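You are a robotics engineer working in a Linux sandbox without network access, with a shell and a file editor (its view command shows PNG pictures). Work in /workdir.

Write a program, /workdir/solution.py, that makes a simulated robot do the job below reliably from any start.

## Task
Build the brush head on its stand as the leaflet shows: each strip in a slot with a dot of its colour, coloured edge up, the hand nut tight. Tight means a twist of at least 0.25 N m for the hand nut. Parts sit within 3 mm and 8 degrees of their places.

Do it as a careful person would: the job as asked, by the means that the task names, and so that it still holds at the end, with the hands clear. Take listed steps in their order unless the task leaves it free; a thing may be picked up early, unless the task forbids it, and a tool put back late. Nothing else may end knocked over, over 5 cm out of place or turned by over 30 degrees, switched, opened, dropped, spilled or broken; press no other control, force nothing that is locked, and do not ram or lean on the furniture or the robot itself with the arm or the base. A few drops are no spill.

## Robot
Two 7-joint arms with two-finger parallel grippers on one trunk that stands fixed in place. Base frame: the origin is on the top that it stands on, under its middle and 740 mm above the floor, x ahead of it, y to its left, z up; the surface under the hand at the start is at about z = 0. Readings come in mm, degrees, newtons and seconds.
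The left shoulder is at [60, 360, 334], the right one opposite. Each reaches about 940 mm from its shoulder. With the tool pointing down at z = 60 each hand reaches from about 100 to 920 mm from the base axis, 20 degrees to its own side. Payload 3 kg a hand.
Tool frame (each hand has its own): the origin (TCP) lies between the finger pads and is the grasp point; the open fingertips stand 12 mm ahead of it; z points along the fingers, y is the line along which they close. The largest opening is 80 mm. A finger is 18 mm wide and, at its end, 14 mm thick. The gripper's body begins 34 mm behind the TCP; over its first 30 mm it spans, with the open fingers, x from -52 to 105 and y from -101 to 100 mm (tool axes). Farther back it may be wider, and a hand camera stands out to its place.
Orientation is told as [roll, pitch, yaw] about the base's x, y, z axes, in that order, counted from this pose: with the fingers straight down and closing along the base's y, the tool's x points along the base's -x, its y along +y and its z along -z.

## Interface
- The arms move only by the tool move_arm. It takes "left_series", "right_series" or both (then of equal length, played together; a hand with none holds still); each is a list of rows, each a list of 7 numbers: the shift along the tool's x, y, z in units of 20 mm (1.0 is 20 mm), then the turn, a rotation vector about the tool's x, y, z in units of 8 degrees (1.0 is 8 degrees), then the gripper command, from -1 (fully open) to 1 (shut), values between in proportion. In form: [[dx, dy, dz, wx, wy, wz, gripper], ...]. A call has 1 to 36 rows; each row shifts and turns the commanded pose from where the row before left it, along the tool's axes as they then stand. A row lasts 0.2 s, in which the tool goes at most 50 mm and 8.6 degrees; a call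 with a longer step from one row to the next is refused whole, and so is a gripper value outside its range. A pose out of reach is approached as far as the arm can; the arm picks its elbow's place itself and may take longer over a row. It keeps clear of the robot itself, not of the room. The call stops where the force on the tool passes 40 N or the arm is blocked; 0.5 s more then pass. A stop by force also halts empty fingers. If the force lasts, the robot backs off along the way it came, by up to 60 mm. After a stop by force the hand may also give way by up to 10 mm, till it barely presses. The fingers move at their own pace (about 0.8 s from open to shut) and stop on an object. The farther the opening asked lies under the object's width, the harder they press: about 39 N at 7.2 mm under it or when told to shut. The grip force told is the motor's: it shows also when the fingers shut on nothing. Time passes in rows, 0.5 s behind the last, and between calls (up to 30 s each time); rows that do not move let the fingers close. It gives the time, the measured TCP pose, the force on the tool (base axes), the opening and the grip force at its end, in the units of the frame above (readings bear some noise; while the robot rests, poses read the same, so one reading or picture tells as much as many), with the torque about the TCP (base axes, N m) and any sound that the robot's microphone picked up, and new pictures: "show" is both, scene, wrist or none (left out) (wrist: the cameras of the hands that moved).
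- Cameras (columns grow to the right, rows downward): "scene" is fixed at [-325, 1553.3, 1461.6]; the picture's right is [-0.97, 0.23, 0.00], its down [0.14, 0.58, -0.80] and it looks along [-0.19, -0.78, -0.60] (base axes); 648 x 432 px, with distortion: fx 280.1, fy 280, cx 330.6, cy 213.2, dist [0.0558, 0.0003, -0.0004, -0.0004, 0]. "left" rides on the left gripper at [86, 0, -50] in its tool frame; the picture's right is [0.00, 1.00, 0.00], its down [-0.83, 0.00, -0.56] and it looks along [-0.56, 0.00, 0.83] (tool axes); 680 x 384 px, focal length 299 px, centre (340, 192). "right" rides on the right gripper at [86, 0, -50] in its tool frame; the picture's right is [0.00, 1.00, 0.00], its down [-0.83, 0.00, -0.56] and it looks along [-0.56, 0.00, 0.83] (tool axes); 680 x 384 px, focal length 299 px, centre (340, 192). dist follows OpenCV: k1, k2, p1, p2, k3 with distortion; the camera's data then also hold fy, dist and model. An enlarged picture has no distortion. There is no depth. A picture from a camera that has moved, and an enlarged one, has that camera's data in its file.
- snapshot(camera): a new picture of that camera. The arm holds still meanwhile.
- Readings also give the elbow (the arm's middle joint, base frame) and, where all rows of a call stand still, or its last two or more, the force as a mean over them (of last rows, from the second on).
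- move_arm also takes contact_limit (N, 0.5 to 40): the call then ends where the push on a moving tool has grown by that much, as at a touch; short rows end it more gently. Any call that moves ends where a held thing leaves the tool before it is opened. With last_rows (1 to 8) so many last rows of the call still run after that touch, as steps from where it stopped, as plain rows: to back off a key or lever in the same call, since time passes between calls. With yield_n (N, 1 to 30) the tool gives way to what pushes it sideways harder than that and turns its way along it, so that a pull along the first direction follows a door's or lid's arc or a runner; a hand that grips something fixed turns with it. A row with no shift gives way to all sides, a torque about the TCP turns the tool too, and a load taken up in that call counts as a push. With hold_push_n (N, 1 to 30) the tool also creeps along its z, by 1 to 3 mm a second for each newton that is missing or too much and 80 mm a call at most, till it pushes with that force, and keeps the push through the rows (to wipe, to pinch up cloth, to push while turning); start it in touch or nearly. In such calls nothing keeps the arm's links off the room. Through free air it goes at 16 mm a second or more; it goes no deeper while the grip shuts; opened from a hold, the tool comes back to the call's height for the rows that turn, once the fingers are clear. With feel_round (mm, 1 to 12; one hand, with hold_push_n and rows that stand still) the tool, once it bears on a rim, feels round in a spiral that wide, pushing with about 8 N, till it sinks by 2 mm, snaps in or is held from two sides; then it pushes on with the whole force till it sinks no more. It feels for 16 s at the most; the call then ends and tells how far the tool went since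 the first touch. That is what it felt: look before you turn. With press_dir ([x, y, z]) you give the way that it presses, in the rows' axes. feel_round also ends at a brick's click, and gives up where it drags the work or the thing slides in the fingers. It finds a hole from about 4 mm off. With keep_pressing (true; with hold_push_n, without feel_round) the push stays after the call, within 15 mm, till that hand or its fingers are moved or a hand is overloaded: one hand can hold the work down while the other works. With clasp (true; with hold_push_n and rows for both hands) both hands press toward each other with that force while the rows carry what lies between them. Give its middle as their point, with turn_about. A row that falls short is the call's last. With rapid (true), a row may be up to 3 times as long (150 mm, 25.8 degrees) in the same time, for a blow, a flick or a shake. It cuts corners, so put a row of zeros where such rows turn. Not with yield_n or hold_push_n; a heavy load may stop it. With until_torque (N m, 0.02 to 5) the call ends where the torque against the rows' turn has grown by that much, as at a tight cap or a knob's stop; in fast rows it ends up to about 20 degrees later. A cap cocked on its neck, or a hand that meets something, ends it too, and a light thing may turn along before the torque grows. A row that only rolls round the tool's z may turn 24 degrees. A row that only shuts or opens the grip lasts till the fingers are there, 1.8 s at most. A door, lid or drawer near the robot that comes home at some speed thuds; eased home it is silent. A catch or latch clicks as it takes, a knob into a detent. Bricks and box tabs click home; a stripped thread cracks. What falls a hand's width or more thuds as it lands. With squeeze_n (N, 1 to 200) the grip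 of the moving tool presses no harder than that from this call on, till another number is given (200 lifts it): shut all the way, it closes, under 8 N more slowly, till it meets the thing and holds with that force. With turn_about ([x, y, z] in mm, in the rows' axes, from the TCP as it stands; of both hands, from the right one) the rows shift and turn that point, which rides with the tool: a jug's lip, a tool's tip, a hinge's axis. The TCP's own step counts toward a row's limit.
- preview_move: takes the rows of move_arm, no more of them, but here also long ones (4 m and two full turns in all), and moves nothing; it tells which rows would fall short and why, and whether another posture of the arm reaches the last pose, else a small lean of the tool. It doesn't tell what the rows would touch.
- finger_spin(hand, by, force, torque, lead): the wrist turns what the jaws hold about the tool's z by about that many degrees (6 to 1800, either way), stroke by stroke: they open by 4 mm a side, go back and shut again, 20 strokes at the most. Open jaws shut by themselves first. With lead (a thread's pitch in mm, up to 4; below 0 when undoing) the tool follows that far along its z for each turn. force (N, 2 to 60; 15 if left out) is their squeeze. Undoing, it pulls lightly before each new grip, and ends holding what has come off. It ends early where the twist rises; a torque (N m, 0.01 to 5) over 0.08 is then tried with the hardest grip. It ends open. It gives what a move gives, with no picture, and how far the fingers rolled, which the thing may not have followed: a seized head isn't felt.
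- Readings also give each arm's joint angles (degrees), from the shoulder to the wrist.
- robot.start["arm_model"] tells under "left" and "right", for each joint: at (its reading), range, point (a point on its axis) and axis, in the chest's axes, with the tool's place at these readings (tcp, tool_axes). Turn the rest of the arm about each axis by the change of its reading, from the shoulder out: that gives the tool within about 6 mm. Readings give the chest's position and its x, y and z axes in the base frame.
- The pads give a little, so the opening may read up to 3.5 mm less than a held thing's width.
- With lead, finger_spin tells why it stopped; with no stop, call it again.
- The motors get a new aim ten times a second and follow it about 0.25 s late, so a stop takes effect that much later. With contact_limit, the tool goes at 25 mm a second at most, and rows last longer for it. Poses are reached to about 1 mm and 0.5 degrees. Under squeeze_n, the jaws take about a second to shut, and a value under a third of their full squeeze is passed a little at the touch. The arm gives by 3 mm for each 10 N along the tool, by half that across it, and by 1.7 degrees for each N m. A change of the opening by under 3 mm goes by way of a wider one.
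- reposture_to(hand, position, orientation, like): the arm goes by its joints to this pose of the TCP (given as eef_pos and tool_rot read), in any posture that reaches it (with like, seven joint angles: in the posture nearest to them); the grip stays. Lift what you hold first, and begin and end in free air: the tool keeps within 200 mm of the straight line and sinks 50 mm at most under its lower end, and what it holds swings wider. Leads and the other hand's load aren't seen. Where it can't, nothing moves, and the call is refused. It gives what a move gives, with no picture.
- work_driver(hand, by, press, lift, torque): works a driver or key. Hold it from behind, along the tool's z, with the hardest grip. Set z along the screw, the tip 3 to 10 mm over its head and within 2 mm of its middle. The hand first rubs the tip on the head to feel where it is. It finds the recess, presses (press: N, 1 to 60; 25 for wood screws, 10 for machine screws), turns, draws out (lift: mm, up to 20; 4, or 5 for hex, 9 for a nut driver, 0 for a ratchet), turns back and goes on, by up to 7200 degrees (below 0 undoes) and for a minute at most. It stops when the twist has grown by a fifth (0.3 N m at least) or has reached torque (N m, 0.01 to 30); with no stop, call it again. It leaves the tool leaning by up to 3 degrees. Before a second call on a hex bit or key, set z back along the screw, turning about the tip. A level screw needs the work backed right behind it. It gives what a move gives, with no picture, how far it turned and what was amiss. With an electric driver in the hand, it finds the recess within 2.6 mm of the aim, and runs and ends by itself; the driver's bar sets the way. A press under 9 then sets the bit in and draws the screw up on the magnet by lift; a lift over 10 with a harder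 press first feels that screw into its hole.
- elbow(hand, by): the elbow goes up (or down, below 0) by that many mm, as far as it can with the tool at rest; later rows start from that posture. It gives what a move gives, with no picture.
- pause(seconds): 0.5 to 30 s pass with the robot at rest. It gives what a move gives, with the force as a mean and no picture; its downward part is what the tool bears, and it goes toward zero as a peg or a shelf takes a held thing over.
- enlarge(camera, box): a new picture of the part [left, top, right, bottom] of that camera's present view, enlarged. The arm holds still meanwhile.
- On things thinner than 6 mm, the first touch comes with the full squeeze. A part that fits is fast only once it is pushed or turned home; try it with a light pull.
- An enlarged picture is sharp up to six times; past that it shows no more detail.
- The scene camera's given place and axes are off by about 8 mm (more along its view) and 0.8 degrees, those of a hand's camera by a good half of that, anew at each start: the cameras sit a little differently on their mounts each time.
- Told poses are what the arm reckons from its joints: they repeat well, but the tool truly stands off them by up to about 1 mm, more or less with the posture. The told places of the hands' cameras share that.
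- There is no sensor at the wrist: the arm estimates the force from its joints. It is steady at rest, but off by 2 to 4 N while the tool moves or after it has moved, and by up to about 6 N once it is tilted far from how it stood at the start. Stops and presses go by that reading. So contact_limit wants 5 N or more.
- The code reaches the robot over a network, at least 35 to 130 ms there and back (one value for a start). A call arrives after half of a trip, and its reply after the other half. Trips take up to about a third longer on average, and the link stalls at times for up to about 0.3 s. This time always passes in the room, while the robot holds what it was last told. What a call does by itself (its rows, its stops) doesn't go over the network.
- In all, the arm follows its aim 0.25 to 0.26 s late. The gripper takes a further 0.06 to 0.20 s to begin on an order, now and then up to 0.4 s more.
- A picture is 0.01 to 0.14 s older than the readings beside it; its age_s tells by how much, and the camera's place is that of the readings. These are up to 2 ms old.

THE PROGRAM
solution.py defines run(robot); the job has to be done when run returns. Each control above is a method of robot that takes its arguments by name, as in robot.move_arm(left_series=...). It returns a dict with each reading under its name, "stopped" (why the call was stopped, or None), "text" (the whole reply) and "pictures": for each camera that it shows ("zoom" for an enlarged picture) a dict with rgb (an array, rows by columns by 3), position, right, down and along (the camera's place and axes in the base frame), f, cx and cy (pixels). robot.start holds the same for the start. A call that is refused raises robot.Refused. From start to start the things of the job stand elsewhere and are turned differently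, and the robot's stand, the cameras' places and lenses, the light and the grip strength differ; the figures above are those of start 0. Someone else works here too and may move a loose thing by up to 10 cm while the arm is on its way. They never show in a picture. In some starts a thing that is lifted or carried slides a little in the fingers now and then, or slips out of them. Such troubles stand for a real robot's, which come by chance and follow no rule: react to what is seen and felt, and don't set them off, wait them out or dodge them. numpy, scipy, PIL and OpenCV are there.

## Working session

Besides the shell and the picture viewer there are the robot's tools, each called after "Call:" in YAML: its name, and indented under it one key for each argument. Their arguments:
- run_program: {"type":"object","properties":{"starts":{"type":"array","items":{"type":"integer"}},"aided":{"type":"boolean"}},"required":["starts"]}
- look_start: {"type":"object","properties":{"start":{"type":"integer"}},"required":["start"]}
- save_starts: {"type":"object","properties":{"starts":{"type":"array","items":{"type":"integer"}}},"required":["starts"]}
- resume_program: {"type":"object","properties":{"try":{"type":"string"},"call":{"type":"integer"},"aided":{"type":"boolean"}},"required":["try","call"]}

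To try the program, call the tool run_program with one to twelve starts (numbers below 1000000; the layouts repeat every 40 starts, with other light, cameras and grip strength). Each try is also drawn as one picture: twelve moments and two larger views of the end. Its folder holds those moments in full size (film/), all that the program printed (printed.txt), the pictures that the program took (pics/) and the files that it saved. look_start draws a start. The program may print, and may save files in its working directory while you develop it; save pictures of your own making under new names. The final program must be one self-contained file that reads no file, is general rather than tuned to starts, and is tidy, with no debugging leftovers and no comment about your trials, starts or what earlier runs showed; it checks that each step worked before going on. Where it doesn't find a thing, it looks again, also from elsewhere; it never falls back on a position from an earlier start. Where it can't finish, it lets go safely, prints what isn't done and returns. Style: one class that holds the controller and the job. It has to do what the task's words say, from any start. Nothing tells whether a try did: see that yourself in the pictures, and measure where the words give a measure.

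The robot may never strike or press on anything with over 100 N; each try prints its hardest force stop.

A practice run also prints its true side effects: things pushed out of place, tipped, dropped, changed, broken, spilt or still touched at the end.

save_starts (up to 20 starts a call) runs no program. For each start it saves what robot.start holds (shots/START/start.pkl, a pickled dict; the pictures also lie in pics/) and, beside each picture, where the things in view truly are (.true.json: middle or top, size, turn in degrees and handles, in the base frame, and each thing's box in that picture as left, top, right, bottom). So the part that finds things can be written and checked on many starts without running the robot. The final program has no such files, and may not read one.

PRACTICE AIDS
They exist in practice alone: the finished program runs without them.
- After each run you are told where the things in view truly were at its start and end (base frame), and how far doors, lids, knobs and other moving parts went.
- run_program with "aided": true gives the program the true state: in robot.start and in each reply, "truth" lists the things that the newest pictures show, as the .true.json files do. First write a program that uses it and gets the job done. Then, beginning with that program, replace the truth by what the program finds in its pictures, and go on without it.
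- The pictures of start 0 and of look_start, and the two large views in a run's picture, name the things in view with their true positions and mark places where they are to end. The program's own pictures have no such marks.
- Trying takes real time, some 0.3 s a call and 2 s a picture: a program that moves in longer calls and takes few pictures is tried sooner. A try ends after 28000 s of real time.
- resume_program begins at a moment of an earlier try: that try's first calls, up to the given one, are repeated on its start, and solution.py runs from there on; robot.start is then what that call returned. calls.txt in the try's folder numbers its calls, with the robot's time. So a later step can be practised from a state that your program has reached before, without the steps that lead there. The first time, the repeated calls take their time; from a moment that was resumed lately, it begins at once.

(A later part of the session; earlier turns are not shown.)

```bash
cd /workdir && cat src/60_grasp.py
```

```text
    # ------------------------------------------------------------------ planning grips

    @staticmethod
    def pinch_line(kind, in_hand):
        """The line of a part, in its own axes, that the pads turn onto their closing line."""
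        closing = in_hand[1, :3]
        if kind in COLOURS or abs(closing[2]) > 0.7:
            return np.sign(closing) * np.eye(3)[np.abs(closing).argmax()]
        return unit(closing * [1, 1, 0])

    def width_in(self, kind, in_hand):
        """The width of a part between the fingers."""
        line = self.pinch_line(kind, in_hand)
        if kind in COLOURS:
            return np.abs(line) @ STRIP
        return ROUND[kind][1] if line[2] else 37.0 if kind == "nut" else 2 * ROUND[kind][0]

    def settled(self, kind, in_hand):
        """The pose that a part takes once the pads have squared and centred it."""
        pose = in_hand @ turn(np.cross(self.pinch_line(kind, in_hand), in_hand[1, :3]), np.degrees(1))
        pose[1, 3] = 0.0
        return pose

    def stances(self, part):
        """The ways to pinch a part: frames with y on the closing line and z upward.

        With each come half the height and half the width of the patch on which the pads can take hold.
        """
        kind, pose = part.kind, part.pose
        if kind in COLOURS:
            turns = [turn(angles, 1) for angles in Rotation.create_group("O").as_rotvec(degrees=True)]
            found = [(pose @ shift(2 * abs(one[1, 1])) @ one, np.abs(one[:3, 2]) @ STRIP / 2,
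                      max(np.abs(one[:3, 0]) @ STRIP / 2 - 10, 2)) for one in turns]
        else:
            radius, height = ROUND[kind]
            uphill = pose @ turn(Z, np.degrees(np.arctan2(pose[2, 1], pose[2, 0])) * (tilt_of(pose) > 1))
            spins = [pose @ turn(Z, spin) for spin in range(0, 360, 45)] if kind == "nut" else [
                uphill @ turn(Z, spin) for spin in range(0, 360, 15)]
            found = [(frame @ turn(Y, 90 * k), *((0, height / 2) if k % 2 else (height / 2, radius / 3)))
                     for frame in spins for k in range(4)]
            found += [(uphill @ turn(Y, 90) @ turn(Z, spin), radius, radius / 3) for spin in (90, -90)]
        return [stance for stance in found if stance[0][2, 2] > 0.6]

    def grips(self, part, stances, pitches, rolls=(0,), short=0.0):
        """Tool poses that pinch a part near its top, or so many mm short of it, in the stances; each with a cost."""
        pad, grips = self.box_points((-9, 0, -10), (9, 0, 12), 2), []
        for pitch, roll, (rank, overlap) in product(pitches, rolls, enumerate(OVERLAPS[part.kind])):
            reach = 12 * np.cos(np.radians(pitch)) + 9 * abs(np.sin(np.radians(pitch)))
            hold = shift(short * np.sign(pitch), 0, reach - overlap) @ turn(Y, pitch) @ turn(X, roll) @ DOWN
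            aside, _, up = apply(hold, pad).T
            for frame, half_height, half_width in stances:
                lean = 180 - tilt_of(frame @ hold)
                if lean < MOST_LEAN + 8 and np.abs(aside[up < -1]).min() < half_width:
                    grips.append((frame @ shift(z=half_height) @ hold,
                                  (0.2 if overlap > 3 else 1.5) * abs(pitch) + 0.12 * lean + 1.2 * abs(roll) + 2.5 * rank + 0.3 * short))
        return grips

    def plan_pick(self, hand, part, grips):
        """Ways to a grip: down from the carrying height to a pose with a view of the part, and on along the fingers."""
        paths, costs = [], []
        for tool, cost in grips:
            view = tool @ shift(z=-75)
            lift = max(CARRY_HEIGHT - view[2, 3], 1.0)
            starts = [shift(z=lift) @ view] + [view @ shift(z=lift / tool[2, 2])] * int(tool[2, 2] > -0.98)
            paths += [[start, view, tool] for start in starts]
            costs += [cost] * len(starts)
        if not paths:
            return []
        opening = min(self.width_in(part.kind, inv(grips[0][0]) @ part.pose) + 13, 80)
        ways = self.plan(hand, paths, costs, opening, part, 2)
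        for way in ways:
            way.opening, way.in_hand = opening, inv(way.path[-1]) @ part.pose
        return ways

    def seats(self, kind):
        """The poses in which the next part of this kind may end on the stand."""
        if kind in COLOURS:
            hub = next(part for part in self.built if part.kind == "hub")
            slots = [hub.pose @ turn(Z, 90 * k + 45 * COLOURS.index(kind)) @ shift(SLOT_RADIUS, 0, -0.25) for k in range(4)]
            return [slot for slot in slots if all(np.linalg.norm(slot[:3, 3] - part.pose[:3, 3]) > 15 for part in self.built)]
        below = COLLAR + sum(ROUND[part.kind][1] for part in self.built if part.kind in ROUND)
        return [self.stand.pose @ shift(z=below + ROUND[kind][1] / 2) @ turn(Z, yaw)
                for yaw in range(0, 360, 90 if kind == "hub" else 30)]

    def release_pose(self, kind, seat, in_hand):
        """The tool's pose when the part is as far down toward its seat as the hand can take it."""
        tool = seat @ inv(in_hand)
        if kind in COLOURS:
            return tool
        if kind == "nut":
            return shift(z=4) @ tool
        fingertips = apply(tool, self.finger_points(0))[:, 2].min()
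        return shift(z=max(self.stand.pose[2, 3] + TIP - 30.5 - tool[2, 3], seat[2, 3] - ROUND[kind][1] / 2 + 2.5 - fingertips, 1)) @ tool

    def mount_path(self, kind, seat, in_hand):
        """The poses from which the hand looks at the stand, hovers over the seat, and lets go."""
        last = self.release_pose(kind, seat, in_hand)
        tip = self.stand.pose[2, 3] + TIP
        lowest = self.part_points(kind, last @ in_hand)[:, 2].min()
        over = shift(z=max(tip + (28 if kind in COLOURS else 45) - lowest, tip + 72 - last[2, 3])) @ last
        eye = (over @ self.mount["left"])[:3, 3]
        target = self.stand.pose[:3, 3] + (SHOULDER - 22 if kind in COLOURS else TIP) * Z
        sight = over[:3, :3] @ np.array([-np.sin(np.radians(22)), 0, np.cos(np.radians(22))])
        return [shift(*(target - eye - sight * (target - eye)[2] / sight[2])) @ over, over, last]

    def plan_mount(self, hand, kind, in_hand):
        """Ways to the stand with the part in the hand, the cramped near slots first; a way's index is that of its seat."""
        if 180 - tilt_of(in_hand) > MOST_PITCH[kind]:
            return []
        seats = self.seats(kind)
        paths, depths = [self.mount_path(kind, seat, in_hand) for seat in seats], np.array(seats)[:, 0, 3]
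        return self.plan(hand, paths, 0.2 * (depths - depths.min()), self.width_in(kind, in_hand) + 6, enough=2)

    def plan_fetch(self, part):
        """Ways to pick the part up with a grip that also serves to mount it."""
        strip, ways = part.kind in COLOURS, []
        stances = [stance for stance in self.stances(part) if stance[0][:3, 2] @ part.pose[:3, 2] > 0.9]
        groups = [(stances, 0.0)]
        if strip:
            groups = [([stance for stance in stances if side * stance[0][:3, 0] @ part.pose[:3, 0] > 0.9], 3.0 - 3 * side) for side in (1, -1)]
        for pitch in (0, 6, -6, 12, -12, 20, -20, 32, -32):
            for stances, penalty in groups:
                if abs(pitch) > MOST_PITCH[part.kind] - 3 or (ways and min(way.cost for way in ways) < 0.3 * abs(pitch) + penalty + 14):
                    continue
                for hand in HANDS:
                    picks = self.plan_pick(hand, part, self.grips(part, stances, [pitch], (0, 5, -5, 10, -10) if strip else (0,)))
                    mounts = picks and self.plan_mount(hand, part.kind, self.settled(part.kind, picks[0].in_hand))
                    for way in picks if mounts else ():
                        way.cost += penalty + mounts[0].cost
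                        ways.append(way)
        return sorted(ways, key=lambda way: way.cost)

    @staticmethod
    def awkwardness(kind, up):
        """A cost for the further grips that a part needs when it rests with this direction of its own upward."""
        if kind in COLOURS:
            return (22, 40, 0 if up[2] > 0 else 60)[np.abs(up).argmax()]
        return 22 if abs(up[2]) < 0.7 else 44 * (up[2] < 0 and kind in ("hub", "nut"))

    def rests(self, kind, in_hand):
        """The ways to put a part down at the origin: the tool's pose, the pose that the part falls into, and a cost."""
        line = self.pinch_line(kind, in_hand)
        across = np.cross(line, X if line[2] else Z)
        hand = np.vstack([self.finger_points(0), self.palm_points() + 1.5 * Z])
        rests = []
        for up in (across, -across, np.cross(line, across), np.cross(across, line)):
            if kind in COLOURS:
                spare = 15 if up[1] else 4
            else:
                spare = 42 if line[2] or (up[2] and kind != "hub") else 20 * abs(up[2])
            x, _, z = in_hand[:3, :3] @ up
            pitch = np.degrees(np.arctan2(x, -z))
            for lean in np.unique(np.array([-1, -0.7, -0.35, 0, 0.35, 0.7, 1] if spare > 15 else [-1, 0, 1]) * spare):
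                if abs(wrap(pitch + lean)) <= MOST_LEAN:
                    tool, rest = turn(Y, pitch + lean) @ DOWN, turn(Y, pitch) @ DOWN @ in_hand
                    tool = shift(*-(tool @ in_hand)[:3, 3]) @ shift(z=0.3 + self.drop_of(kind, tool @ in_hand)) @ tool
                    rest[:3, 3] = self.drop_of(kind, rest) * Z
                    fall = max(1.6 - apply(tool, hand)[:, 2].min(), 0)
                    if fall < (2 if spare == 4 else 10):
                        rests.append((shift(z=fall) @ tool, rest, self.awkwardness(kind, up) + fall
                                      + abs(lean) * (1.5 if spare == 4 else 0.35) + 0.1 * abs(wrap(pitch + lean))))
        return rests

    def free_spots(self, part):
        """Level places on the board or before it where there is room to grip the part, with their costs."""
        places = [(x, y, height) for x, height in ((-88, BOARD_TOP), (-175, 0)) for y in range(-240, 241, 30)]
        spots = apply(self.board, np.array(places + [(x, y, BOARD_TOP) for x in (-40, 0, 40) for y in (-244, 244)], float))
        room = self.gap(spots + 4 * Z, self.fixtures() + self.things([part]) + [self.plate()] + self.body())
        room -= 38 if part.kind in COLOURS else ROUND[part.kind][0]
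        away = np.array([np.linalg.norm(spots[:, :2] - self.arm[hand].shoulder[:2], axis=1) for hand in HANDS])
        handy = [(away[i] > 310) & (away[i] < 700) & (away[1 - i] > 235) for i, hand in enumerate(HANDS) if hand in self.builders]
        good = np.any(handy, 0) & (room > 8) & (np.linalg.norm(spots[:, :2] - self.stand.pose[:2, 3], axis=1) > 135)
        return [(spot, 0.3 * max(40 - gap, 0) + BOARD_TOP - spot[2]) for spot, gap in zip(spots[good], room[good])]

    def plan_set_down(self, hand, part, in_hand, enough=1):
        """Ways to put a part on a free spot; each tells how the part will rest there."""
        options, spots = [], self.free_spots(part)
        for (tool, rest, price), yaw in product(self.rests(part.kind, in_hand), range(0, 360, 30)):
            last = turn(Z, yaw) @ tool
            near, lift = shift(z=55) @ last, CARRY_HEIGHT - 55 - last[2, 3]
            for start in [shift(z=lift) @ near] + [near @ shift(z=lift / last[2, 2])] * int(last[2, 2] > -0.98):
                options += [(shift(*spot) @ np.array([start, near, last]), cost + price, shift(*spot) @ turn(Z, yaw) @ rest)
                            for spot, cost in spots]
        if not options:
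            return []
        paths, costs, rests = zip(*options)
        ways = self.plan(hand, paths, costs, min(self.width_in(part.kind, in_hand) + 11, 80), part, enough)
        for way in ways:
            way.rest = rests[way.index]
        return ways

    def plan_shift(self, part, worst=np.inf):
        """Ways to pick the part up with any grip from which it can be set down for less than the worst cost."""
        kind, ways, prices = part.kind, [], {}
        rolls = (0, 8, -8) if kind in COLOURS + ("ring",) else (0,)
        pitches = [side * pitch for pitch in (0, 15, 27, 38, 46, 52) for side in (1, -1)][1:]
        for short in (0, 6, 11, 15, 18):
            groups = {}
            for tool, cost in self.grips(part, self.stances(part), pitches[short > 0:], rolls, short):
                in_hand = self.settled(kind, inv(tool) @ part.pose)
                key = (*np.round(in_hand[:3, 3]), *np.round(10 * in_hand[:3, 2 * (kind in ROUND):3]).ravel())
                if key not in prices:
                    prices[key] = min((price for _, _, price in self.rests(kind, in_hand)), default=np.inf)
                if prices[key] < worst:
                    groups.setdefault(self.width_in(kind, in_hand), []).append((tool, cost + prices[key]))
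            for way in (way for grips in groups.values() for hand in HANDS for way in self.plan_pick(hand, part, grips)):
                for put in self.plan_set_down(way.hand, part, self.settled(kind, way.in_hand)):
                    worst = min(worst, self.awkwardness(kind, put.rest[2, :3]) + 18)
                    way.cost += put.cost
                    ways.append(way)
            if ways and worst < 20:
                break
        return sorted(ways, key=lambda way: way.cost)

    def outlook(self, kind, rest):
        """The cost of fetching a part that rests so, or at least of turning it further toward upright."""
        part = estimate(rest, np.ones(6), kind)
        ways = self.plan_fetch(part) or self.plan_shift(part, self.awkwardness(kind, rest[2, :3]))
        return ways[0].cost if ways else 200.0

    def choose_set_down(self, part):
        """The way to put the held part down that is best together with the grip after it, or None."""
        tried = []
        for way in self.plan_set_down(part.hand, part, part.in_hand, 24):
            if tried and (len(tried) == 8 or way.cost + 20 > min(other.cost for other in tried)):
                break
            if not any(np.allclose(way.rest, other.rest, atol=0.1) for other in tried):
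                way.cost += self.outlook(part.kind, way.rest)
                tried.append(way)
        return min(tried, key=lambda way: way.cost, default=None)

    def pulls(self, part):
        """The best few level shifts that are open to a part, each with a cost by how many grips it then allows."""
        points, middle = self.part_points(part.kind, part.pose), part.pose[:3, 3]
        solids = self.fixtures() + self.things([part]) + self.ground()
        deepest = min(self.gap(points, solids).min(), 0) - 2
        grips = self.grips(part, self.stances(part), (0, 15, -15, 27, -27, 46, -46))
        tools = np.array([tool for tool, _ in grips[::1 + len(grips) // 100]])
        opening = min(self.width_in(part.kind, shift() if part.kind in ROUND else turn(Z, 90)) + 13, 80)
        pulls = []
        for length, heading in product((22, 50, 90, 140), range(0, 360, 15)):
            pull = length * (self.board @ turn(Z, heading))[:3, 0]
            if self.on_bench(middle + pull) and self.gap(points + np.linspace(0, 1, 20)[:, None, None] * pull, solids).min() > deepest:
                free = (shift(*pull) @ tools)[np.isfinite(self.hand_cost(shift(*pull) @ tools, opening, part)), None]
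                count = sum(np.isfinite(self.arm_cost(hand, free)[0]).sum() for hand in HANDS) if len(free) else 0
                pulls.append((pull, 0.08 * length - 10 * np.log(0.1 + count)))
        return sorted(pulls, key=lambda entry: entry[1])[:12]

    def plan_drag(self, part):
        """Ways to press one fingertip on a part that allows no grip, and to slide it to where there is more room."""
        if part.kind in COLOURS:
            up = np.abs(part.pose[2, :3]).argmax()
            spots = np.insert(list(product((-0.6, 0, 0.6), repeat=2)), up, np.sign(part.pose[2, up]), 1) * STRIP / 2
        else:
            spots = self.polygon((ROUND[part.kind][0] + 9) / 2, 8) + np.sign(part.pose[2, 2]) * ROUND[part.kind][1] / 2 * Z
        tools, costs = [], []
        for spot, pitch, yaw, side in product(spots, (0, 20, -20, 32, -32, 40, 48), range(0, 360, 15), (47, -47)):
            tool = turn(Z, yaw) @ turn(Y, pitch) @ DOWN
            tools.append(shift(*apply(part.pose, spot[None])[0] - tool[:3, :3] @ [-9 * np.sign(pitch), side, 12]) @ tool)
            costs.append(0.2 * abs(pitch) + 0.2 * np.linalg.norm(spot))
        free = np.flatnonzero(np.isfinite(self.hand_cost(np.array(tools), 80, part)))
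        options = [([shift(z=CARRY_HEIGHT - tools[i][2, 3]) @ tools[i], shift(z=25) @ tools[i], tools[i], shift(*pull) @ tools[i]],
                    costs[i] + cost) for pull, cost in self.pulls(part) for i in free]
        ways = [way for hand in HANDS if options for way in self.plan(hand, *zip(*options), 80, part, 1)]
        return sorted(ways, key=lambda way: way.cost)

    # ------------------------------------------------------------------ handling parts

    def forget(self, part):
        self.loose = [other for other in self.loose if other is not part]
        self.last_seen = part.pose[:3, 3]

    def look_again(self, hand, part):
        """Measures a loose part from close by, taking its height as known; tells whether it still lies as it did."""
        before, fits = part.pose, []
        self.settle(hand)
        shot = self.close_shot(hand, before[:3, 3], 50 if part.kind in COLOURS + ("hub",) else 42)
        self.forget(part)
        for pose, reaches in ((before, (1.5, 1.0, 0.7)), (self.rank_poses(shot, part.kind, [before], 8)[0][1], (2.5, 1.5, 1.0, 0.7))):
            fits.append(estimate(pose, (2, 2, 2, 3, 3, 4), part.kind))
            self.fit([shot], fits[-1:], reaches)
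        fresh = fits[1] if fits[1].share > fits[0].share + 0.05 else fits[0]
        unmoved = np.linalg.norm(fresh.pose[:3, 3] - before[:3, 3]) < 3
        if not self.is_seen([shot], fresh, 0.5 if unmoved else 0.75) or abs(fresh.pose[2, 3] - before[2, 3]) > 5:
            return False
        fresh.pose[:3, 3] = self.cast(shot, self.project(shot, fresh.pose[:3, 3]), before[2, 3])[0]
        flat = [one for one in self.laid_flat([shot], shot, fresh, 11) if abs(one.pose[2, 3] - before[2, 3]) < 3]
        fresh = max([fresh] + flat, key=self.merit)
        self.turn_right_way(shot, fresh)
        part.kind, part.pose = fresh.kind, fresh.pose
        self.loose.append(part)
        return True

    def holds(self):
        """Whether a part is still between the fingers; if it has gone, it is taken to be somewhere below."""
        part = self.held
        if part is None:
            return False
        if "thud" in self.now["text"]:
            self.settle(part.hand)
        if abs(self.now[part.hand + "_opening"] - self.width_in(part.kind, part.in_hand) + 1) < 5.5:
            return True
        part.pose, self.held = self.tcp(part.hand) @ part.in_hand, None
        self.forget(part)
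        self.set_jaws(part.hand, min(self.width_in(part.kind, part.in_hand) + 11, 80))
        return False

    def corrected_grip(self, part, way, planned):
        """The planned grip moved to where the part now shows, or None if the grip needs a new plan."""
        moved = part.pose[:3, 3] - planned[:3, 3]
        axis, was = part.pose[:3, 2], planned[:3, 2]
        if part.kind in ("ring", "flange", "washer"):
            axis = axis * np.sign(axis @ was)
        grip = shift(*moved) @ way.path[-1]
        if part.kind in COLOURS + ("nut",):
            grip = part.pose @ inv(way.in_hand)
        swivel = Rotation.from_matrix((inv(way.path[-1]) @ grip)[:3, :3]).magnitude()
        if np.linalg.norm(moved) > 8 or axis @ was < 0.992 or swivel > 0.15:
            return None
        options = [shift(z=lift) @ grip for lift in (0, 0.5, 1, 1.5, 2)]
        return next((option for option in options if np.isfinite(self.hand_cost(option, way.opening, part, 1.0))), None)

    def close_in(self, hand, part, grip):
        """Brings the open fingers round a part, down to its floor if it is thin; tells whether nothing was in their way."""
        if not (self.move(hand, grip @ shift(z=-(24 + OVERLAPS[part.kind][0])), 20) and self.home_in(hand, grip, 4, contact_limit=10)):
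            return False
        top = part.pose[2, 3] + self.drop_of(part.kind, part.pose)
        if top - apply(grip, self.finger_points(0))[:, 2].min() < 3.5:
            self.home_in(hand, shift(z=-2) @ grip, 0.7, contact_limit=5)
        return True

    def lift(self, hand, part):
        """Shuts the fingers on a part and raises it; tells whether it came free."""
        part.hand, part.in_hand = hand, self.settled(part.kind, inv(self.tcp(hand)) @ part.pose)
        if part.kind == "nut" and np.linalg.norm(part.pose[:2, 3] - self.stand.pose[:2, 3]) < 6:
            self.spin(hand, -1, 2 * TIGHT)
        self.set_jaws(hand, 0)
        self.held, lifted = part, shift(z=36) @ self.aim[hand]
        lifted = lifted if self.in_reach(hand, [lifted]) else self.aim[hand] @ shift(z=-45)
        if self.holds() and (self.move(hand, lifted, 5, contact_limit=16) or "left the tool" in (self.now["stopped"] or "")):
            self.rise(hand)
            return True
        if self.holds():
            self.let_go()
        return False

    def pick(self, part, way):
        """Follows a planned way to the part and lifts it; tells whether the part is in the hand."""
        hand, planned = way.hand, part.pose
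        self.set_jaws(hand, way.opening)
        if not self.enter(way):
            return False
        if self.move(hand, way.path[1]) and self.look_again(hand, part):
            grip = self.corrected_grip(part, way, planned)
            if grip is None:
                self.setbacks.append((hand, way.path[-1]))
                return False
            if self.close_in(hand, part, grip) and self.lift(hand, part):
                return self.holds()
        self.setbacks.append((hand, way.path[-1]))
        self.forget(part)
        self.move(hand, self.aim[hand] @ shift(z=-40), 12)
        return False

    def look_in_hand(self):
        """Measures how the part sits between the fingers; tells whether that worked."""
        part, hand = self.held, self.held.hand
        tool = self.tcp(hand)
        shot = self.close_shot(hand, (tool @ part.in_hand)[:3, 3], {"hub": 44, "red": 42, "blue": 42, "flange": 30}.get(part.kind, 26))
        fresh = estimate(tool @ part.in_hand, (2, 2, 2, 4, 4, 4), part.kind)
        self.fit([shot], [fresh], (2.5, 1.5, 0.8, 0.5))
        if fresh.share < 0.85:
            poses = [tool @ shift(z=depth) @ turn(Y, pitch) @ part.in_hand @ turn(Z, spin)
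                     for depth in (-4, 0, 4, 8) for pitch in range(-40, 41, 8)
                     for spin in {"hub": (-9, 0, 9), "nut": (-15, 0, 15)}.get(part.kind, [0])]
            other = self.best_fits(shot, part.kind, poses, 8, (3, 3, 3, 6, 6, 6))[0]
            fresh = other if other.seen ** 0.5 * (other.share - 0.52) > fresh.seen ** 0.5 * (fresh.share - 0.5) else fresh
        if fresh.share < 0.5 or fresh.seen < 22:
            return False
        if part.kind in COLOURS + ("hub",) and fresh.share > 0.75:
            self.turn_right_way(shot, fresh)
        part.kind, part.in_hand = fresh.kind, inv(tool) @ fresh.pose
        return True

    def let_go(self):
        """Opens the fingers and notes where the part was left."""
        part, self.held = self.held, None
        part.pose = self.tcp(part.hand) @ part.in_hand
        self.forget(part)
        self.set_jaws(part.hand, self.width_in(part.kind, part.in_hand) + (7 if part.kind in COLOURS else 11))

    def set_down(self):
        """Puts the part in the hand on a free spot and looks how it lies there."""
        part, hand = self.held, self.held.hand
        for attempt in range(8):
            way = self.choose_set_down(part) if self.holds() else None
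            if way is None:
                break
            if not (self.enter(way) and self.move(hand, way.path[1], 25) and self.holds()):
                continue
            start, near, last = way.path
            self.settle(hand)
            before = part.in_hand
            if self.holds() and self.look_in_hand() and part.in_hand[:3, 2] @ before[:3, 2] < 0.995 and attempt < 4:
                continue
            if self.move(hand, shift(z=16) @ last, 10, contact_limit=8):
                self.move(hand, last, 2, contact_limit=6)
            if self.holds() and (self.tcp(hand)[2, 3] < last[2, 3] + 9 or attempt == 7):
                self.let_go()
                self.setbacks.append((hand, last))
                self.move(hand, self.aim[hand] @ shift(z=-35), 8)
                self.move(hand, start)
                self.examine(part.kind, way.rest[:3, 3], 3, estimate(way.rest, np.ones(6), part.kind))
                return
            self.setbacks += [(hand, last @ turn(Z, yaw)) for yaw in range(0, 360, 30)]
            self.move(hand, near, 15)
        if self.holds():
            raise RuntimeError(f"found no place to put the {NAMES[part.kind]} down")

    def drag(self, part, way):
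        """Slides a part along the planned way with a light press of a fingertip, and looks where it has got to."""
        hand, (start, over, touch, end) = way.hand, way.path
        self.set_jaws(hand, 80)
        if not self.enter(way):
            return
        if (self.move(hand, over, 25) and not self.home_in(hand, shift(z=-4) @ touch, 2, contact_limit=5)
                and self.tcp(hand)[2, 3] < touch[2, 3] + 3 and self.home_in(hand, shift(z=-2.2) @ self.tcp(hand), 2)):
            self.move(hand, end @ inv(touch) @ self.aim[hand], 5, contact_limit=12)
        pull = (self.tcp(hand) - touch)[:3, 3] * [1, 1, 0]
        self.move(hand, shift(*pull) @ start, 20)
        self.setbacks.append((hand, touch))
        self.forget(part)
        self.last_seen = self.last_seen + pull
        self.examine(part.kind, self.last_seen, 3, estimate(shift(*pull) @ part.pose, np.ones(6), part.kind))

    def shift_part(self, part):
        """Brings a part that lies awkwardly to a place where it lies better."""
        ways = self.plan_shift(part)
        if ways:
            if self.pick(part, ways[0]):
                self.look_in_hand()
                self.set_down()
            return
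        ways = self.plan_drag(part)
        if ways:
            self.drag(part, ways[0])
        else:
            self.forget(part)
```

```bash
cd /workdir && cat src/70_job.py
```

```text
    # ------------------------------------------------------------------ the job

    def find_kit(self):
        """Finds the stand and the board roughly; gives the pictures taken."""
        for hand in HANDS:
            self.rise(hand, 350)
        shots, best = [], (0.0, None)
        for hand, x, y in (("right", 290, -30), ("left", 290, 380), ("right", 330, -400), ("left", 330, 700), ("left", 420, 150)):
            if len(shots) >= 2 and best[0] > 0.5:
                break
            for shot in self.wide_look([hand], (x, y, 0), 480):
                shots.append(shot)
                best = max(best, self.spot_kit(shot), key=lambda entry: entry[0])
        if best[0] < 0.2:
            raise RuntimeError("found no stand")
        self.stand = estimate(best[1], (20, 20, 0.2, 0.05, 0.05, 6), "stand")
        self.board = best[1] @ shift(-25, 0, -BOARD_TOP)
        self.leaflet = self.spot_leaflet(shots)
        return shots

    def calibrate(self, shots):
        """Looks at the kit from all sides, which gives its pose and how the cameras sit; tells whether all fits."""
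        for hand, side in zip(HANDS, (1, -1)):
            for x, y, distance, slant, yaw in ((-70, 190, 400, 0, 0), (-20, 70, 290, 25, 0), (-20, 70, 290, 0, 75),
                                               (-20, 70, 290, 0, -75), (-20, 70, 290, 15, 170), (-90, 0, 380, 0, 0)):
                shots += self.wide_look([hand], apply(self.stand.pose, np.array([[x, side * y, 0]]))[0], distance, slant, -side * yaw)
        for lens in self.lens.values():
            lens.pose = lens.prior
        cameras = list(self.lens.values()) + [shot.wobble for shot in shots]
        for _ in range(2):
            matches = [self.coarse_match(shot, self.stand) for shot in shots]
            for _ in range(3):
                self.adjust(matches, [self.stand] + list(self.lens.values()))
        self.fit(shots, [self.stand], (6, 4, 2), cameras)
        self.board = self.stand.pose @ shift(-25, 0, -BOARD_TOP)
        strips = [estimate(self.rack_pose(colour, i), (3, 2, 0.3, 0.7, 0.3, 1), colour) for colour in COLOURS for i in range(4)]
        self.loose = list(strips)
        self.fit(shots, [self.stand] + strips, (2, 1, 0.7), cameras)
        self.board = shift(*self.stand.pose[:2, 3]) @ turn(Z, yaw_of(self.stand.pose)) @ shift(-25)
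        self.loose = [strip for strip in strips if strip.share > 0.45]
        return self.stand.share > 0.6

    def survey(self):
        """Finds the kit and all its parts."""
        shots = self.find_kit()
        if not self.calibrate(shots):
            shots = self.find_kit()
            if not self.calibrate(shots):
                raise RuntimeError("could not measure the stand")
        self.leaflet = self.spot_leaflet(shots)
        self.builders = [hand for hand in HANDS if self.plan_mount(hand, "ring", DOWN)]
        if not self.builders:
            raise RuntimeError("no arm reaches the stand")
        self.examine("washer", self.post().pose[:3, 3] + (POST_TOP + 2) * Z)
        for kind in ("hub", "flange", "nut", "ring", "washer"):
            self.look_for(kind, shots, STEPS.count(kind), [])
        for kind in NAMES:
            if len(self.loose_parts(kind)) < STEPS.count(kind):
                self.search(kind, STEPS.count(kind), self.stand.pose[:3, 3])

    def finished_head(self):
        """The parts of the head as they will stand when it is built."""
        built, self.built = self.built, []
        for kind in STEPS:
            self.built.append(estimate(self.seats(kind)[0], np.ones(6), kind))
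        built, self.built = self.built, built
        return built

    def stays_in_reach(self, part):
        """Whether the part could still be fetched with the whole head in the way."""
        built, self.built = self.built, self.finished_head()
        ways = self.plan_fetch(part)
        self.built = built
        return bool(ways)

    def clear_the_way(self):
        """Moves the parts for the last steps that the growing head would shut in."""
        for kind in STEPS[-4:]:
            for _ in range(3):
                parts = self.loose_parts(kind)
                if len(parts) < STEPS.count(kind) or any(self.stays_in_reach(part) for part in parts):
                    break
                self.shift_part(parts[0])

    def look_at_stand(self, hand):
        """Measures the stand and the hub on it from where the hand is; looks round for it if it has moved."""
        before = self.stand.pose
        tip = before[:3, 3] + TIP * Z
        shots = [self.close_shot(hand, tip - 95 * Z, 75), self.close_shot(hand, tip - 18 * Z, 26)]
        self.stand.prior = self.stand.pose = shift(*before[:2, 3], BOARD_TOP) @ turn(Z, yaw_of(before))
        self.stand.sigma = np.array([3, 3, 0.6, 0.1, 0.1, 3])
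        self.fit(shots, [self.stand], (4, 3, 2, 1.2, 0.8, 0.5))
        if self.stand.share < 0.45:
            shot = self.wide_shot(hand)
            poses = [before @ turn(Z, yaw) for yaw in range(-42, 43, 4)]
            self.stand.prior = self.stand.pose = self.rank_poses(shot, "stand", poses, 110)[0][1]
            self.stand.prior[:3, 3] = self.cast(shot, self.project(shot, self.stand.pose[:3, 3]), before[2, 3])[0]
            self.stand.sigma[:2] = 10
            self.fit([shot], [self.stand], (10, 6, 3, 1.5))
            if self.stand.share < 0.45:
                self.stand.pose = before
                return False
        for part in self.built:
            part.pose = self.stand.pose @ inv(before) @ part.pose
        return np.linalg.norm(self.stand.pose[:3, 3] - before[:3, 3]) < 8

    def look_at_hub(self, hand):
        """Measures the hub, which has some play on the spindle; tells whether it is where it was."""
        hub = next(part for part in self.built if part.kind == "hub")
        fresh = estimate(hub.pose, (2, 2, 0.3, 0.3, 0.3, 4), "hub")
        fresh.prior = shift(*hub.pose[:2, 3], self.stand.pose[2, 3] + HUB_MIDDLE) @ turn(Z, yaw_of(hub.pose))
        shot = self.close_shot(hand, hub.pose[:3, 3] + ROUND["hub"][1] / 2 * Z, 36)
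        self.built = [fresh if part is hub else part for part in self.built]
        self.fit([shot], [fresh], (2, 1.2, 0.7, 0.4))
        if fresh.share > 0.65:
            return True
        fresh.pose = hub.pose
        return False

    def lower_onto(self, seat):
        """Lowers the held part toward its seat by feel; tells whether it went on far enough to be let go."""
        part, hand = self.held, self.held.hand
        kind, base, half = part.kind, self.stand.pose[2, 3], self.drop_of(part.kind, seat)
        _, over, last = self.mount_path(kind, seat, part.in_hand)
        bottom = (last @ part.in_hand)[2, 3] - half

        def with_bottom_at(height):
            return shift(z=max(height - bottom, 0)) @ last

        if kind in COLOURS:
            entry = seat[2, 3] + half + 1
            inside, enough = entry - 9, entry - 25
        else:
            entry, inside = base + TIP, base + SHOULDER - 6
            enough = {"nut": entry - 3.5, "washer": entry - 8}.get(kind, max(base + SHOULDER - 10, bottom + 3))
        if (self.move(hand, over, 25) and self.move(hand, with_bottom_at(entry + 12), 14)
                and self.home_in(hand, with_bottom_at(entry + 6), 3) and self.home_in(hand, with_bottom_at(entry + 3), 3)
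                and self.home_in(hand, with_bottom_at(inside), 1.8, contact_limit=7) and inside > bottom):
            self.move(hand, last, 3.5, contact_limit=12)
        if not self.holds() or (self.tcp(hand) @ part.in_hand)[2, 3] - half < enough:
            return True
        self.move(hand, over, 12)
        return False

    def find_on_stand(self, hand, kind, seat):
        """The part on its seat or stuck somewhere over it, or None if the picture shows neither."""
        shot = self.close_shot(hand, seat[:3, 3] + self.drop_of(kind, seat) * Z, 55)
        spins = {"nut": range(0, 45, 5), "hub": (-4, 0, 4)}.get(kind, [0])
        pose = self.rank_poses(shot, kind, [seat @ turn(Z, spin) for spin in spins], 0)[0][1]
        part = estimate(pose, (1, 1, 0.5, 1.2, 1.2, 4), kind)
        self.fit([shot], [part], (2, 1.2, 0.7))
        if part.share < 0.8:
            reach = 50 if kind in COLOURS else self.stand.pose[2, 3] + TIP + self.drop_of(kind, seat) - seat[2, 3]
            spins = {"nut": spins, "hub": range(-40, 41, 8)}.get(kind, [0])
            poses = [seat @ shift(z=lift) @ turn(Z, spin) for lift in np.arange(3, reach, 2.0) for spin in spins]
            raised = estimate(self.rank_poses(shot, kind, poses, 1)[0][1], (1, 1, 2, 5, 5, 4), kind)
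            self.fit([shot], [raised], (2, 1.2, 0.7))
            part = raised if raised.share > part.share + 0.08 else part
        return part if part.share > 0.55 and part.seen >= 20 else None

    def check_seat(self, hand, kind, seat, fast):
        """Looks whether a part has come down to its seat, and notes it as built or, if not or not fast, as loose."""
        part = self.find_on_stand(hand, kind, seat)
        for yaw in (60, -60):
            if part is None or part.pose[2, 3] > seat[2, 3] + 2:
                viewer = self.go_look([hand], seat[:3, 3], 230, 15, yaw)
                part = self.find_on_stand(viewer, kind, seat) if viewer else part
        if part is None:
            return False
        if part.pose[2, 3] > seat[2, 3] + 2 or not fast:
            self.loose.append(part)
            return False
        part.pose = part.pose if kind == "hub" else seat
        if kind == "hub":
            part.pose[2, 3] = seat[2, 3]
        self.built.append(part)
        return True

    def go_to_stand(self):
        """Carries the held part to a view of the stand; gives the way on from there, or None."""
        part = self.held
        for _ in range(4):
            ways = self.plan_mount(part.hand, part.kind, part.in_hand) if self.holds() and self.look_in_hand() else []
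            if not ways:
                return None
            if self.enter(ways[0]):
                return ways[0]
        return None

    def mount_held(self, kind):
        """Puts the part in the hand on the stand, if it is of this kind; tells whether it sits there."""
        part, hand = self.held, self.held.hand
        way = None
        for nudge in NUDGES:
            way = way or self.go_to_stand()
            if way is None or part.kind != kind:
                break
            self.move(hand, way.path[0], 25)
            self.settle(hand)
            planned = part.in_hand
            if not (self.holds() and ((kind in COLOURS and self.look_at_hub(hand)) or self.look_at_stand(hand))
                    and self.look_in_hand() and part.kind == kind and part.in_hand[:3, 2] @ planned[:3, 2] > 0.995):
                way = None
                continue
            seat = self.seats(kind)[way.index]
            if self.lower_onto(seat @ shift(*nudge) @ shift(LEAD_IN * (kind in COLOURS))):
                return self.leave_on_stand(part, way, seat)
        if self.holds():
            self.set_down()
        return False

    def leave_on_stand(self, part, way, seat):
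        """Lets go of a part that is on its way down, a nut after tightening it, and checks that it is seated."""
        hand = part.hand
        fast = part.kind != "nut" or (self.held is not None and "rose to the torque" in self.spin(hand, 1, TIGHT))
        if self.held is not None:
            self.let_go()
        self.move(hand, shift(z=way.path[1][2, 3] - self.aim[hand][2, 3]) @ self.aim[hand], 15)
        self.move(hand, way.path[0], 25)
        self.settle(hand)
        return self.check_seat(hand, part.kind, seat, fast)

    def choose(self, kind):
        """The loose part of this kind to use next, with the ways to fetch it."""
        parts = self.loose_parts(kind)
        if kind in COLOURS:
            parts.sort(key=lambda part: (part.pose[2, 2] < 0.9, part.pose[0, 3]))
        elif len(parts) > 1:
            parts.sort(key=self.stays_in_reach)
        return parts[0], self.plan_fetch(parts[0])

    def do_step(self, kind):
        """Mounts one part; finds parts again that have moved or fallen."""
        self.last_seen = None
        for _ in range(24):
            needed = STEPS[len(self.built):].count(kind)
            if len(self.loose_parts(kind)) < needed and self.last_seen is not None:
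                self.search(kind, needed, self.last_seen)
                self.last_seen = None
            if not self.loose_parts(kind) and not self.search(kind, 1, self.stand.pose[:3, 3]):
                raise RuntimeError(f"found no {NAMES[kind]}")
            part, ways = self.choose(kind)
            if not ways:
                self.shift_part(part)
            elif self.pick(part, ways[0]) and self.mount_held(kind):
                return
        raise RuntimeError(f"could not mount the {NAMES[kind]}")

    def withdraw(self):
        """Puts down what is still held and takes both hands out of the way."""
        if self.holds():
            self.set_down()
        for hand in HANDS:
            self.park(hand)

    def run(self):
        try:
            self.survey()
            self.clear_the_way()
            for kind in STEPS:
                self.do_step(kind)
        except (RuntimeError, self.robot.Refused) as trouble:
            print(f"Stopped: {trouble}. Not done:", ", ".join(NAMES[kind] for kind in STEPS[len(self.built):]))
        try:
            self.withdraw()
        except (RuntimeError, self.robot.Refused) as trouble:
            print(f"The hands are not clear: {trouble}")
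        if len(self.built) == len(STEPS):
            print("The brush head is built and its nut is tight.")


def run(robot):
    BrushHeadJob(robot).run()
```

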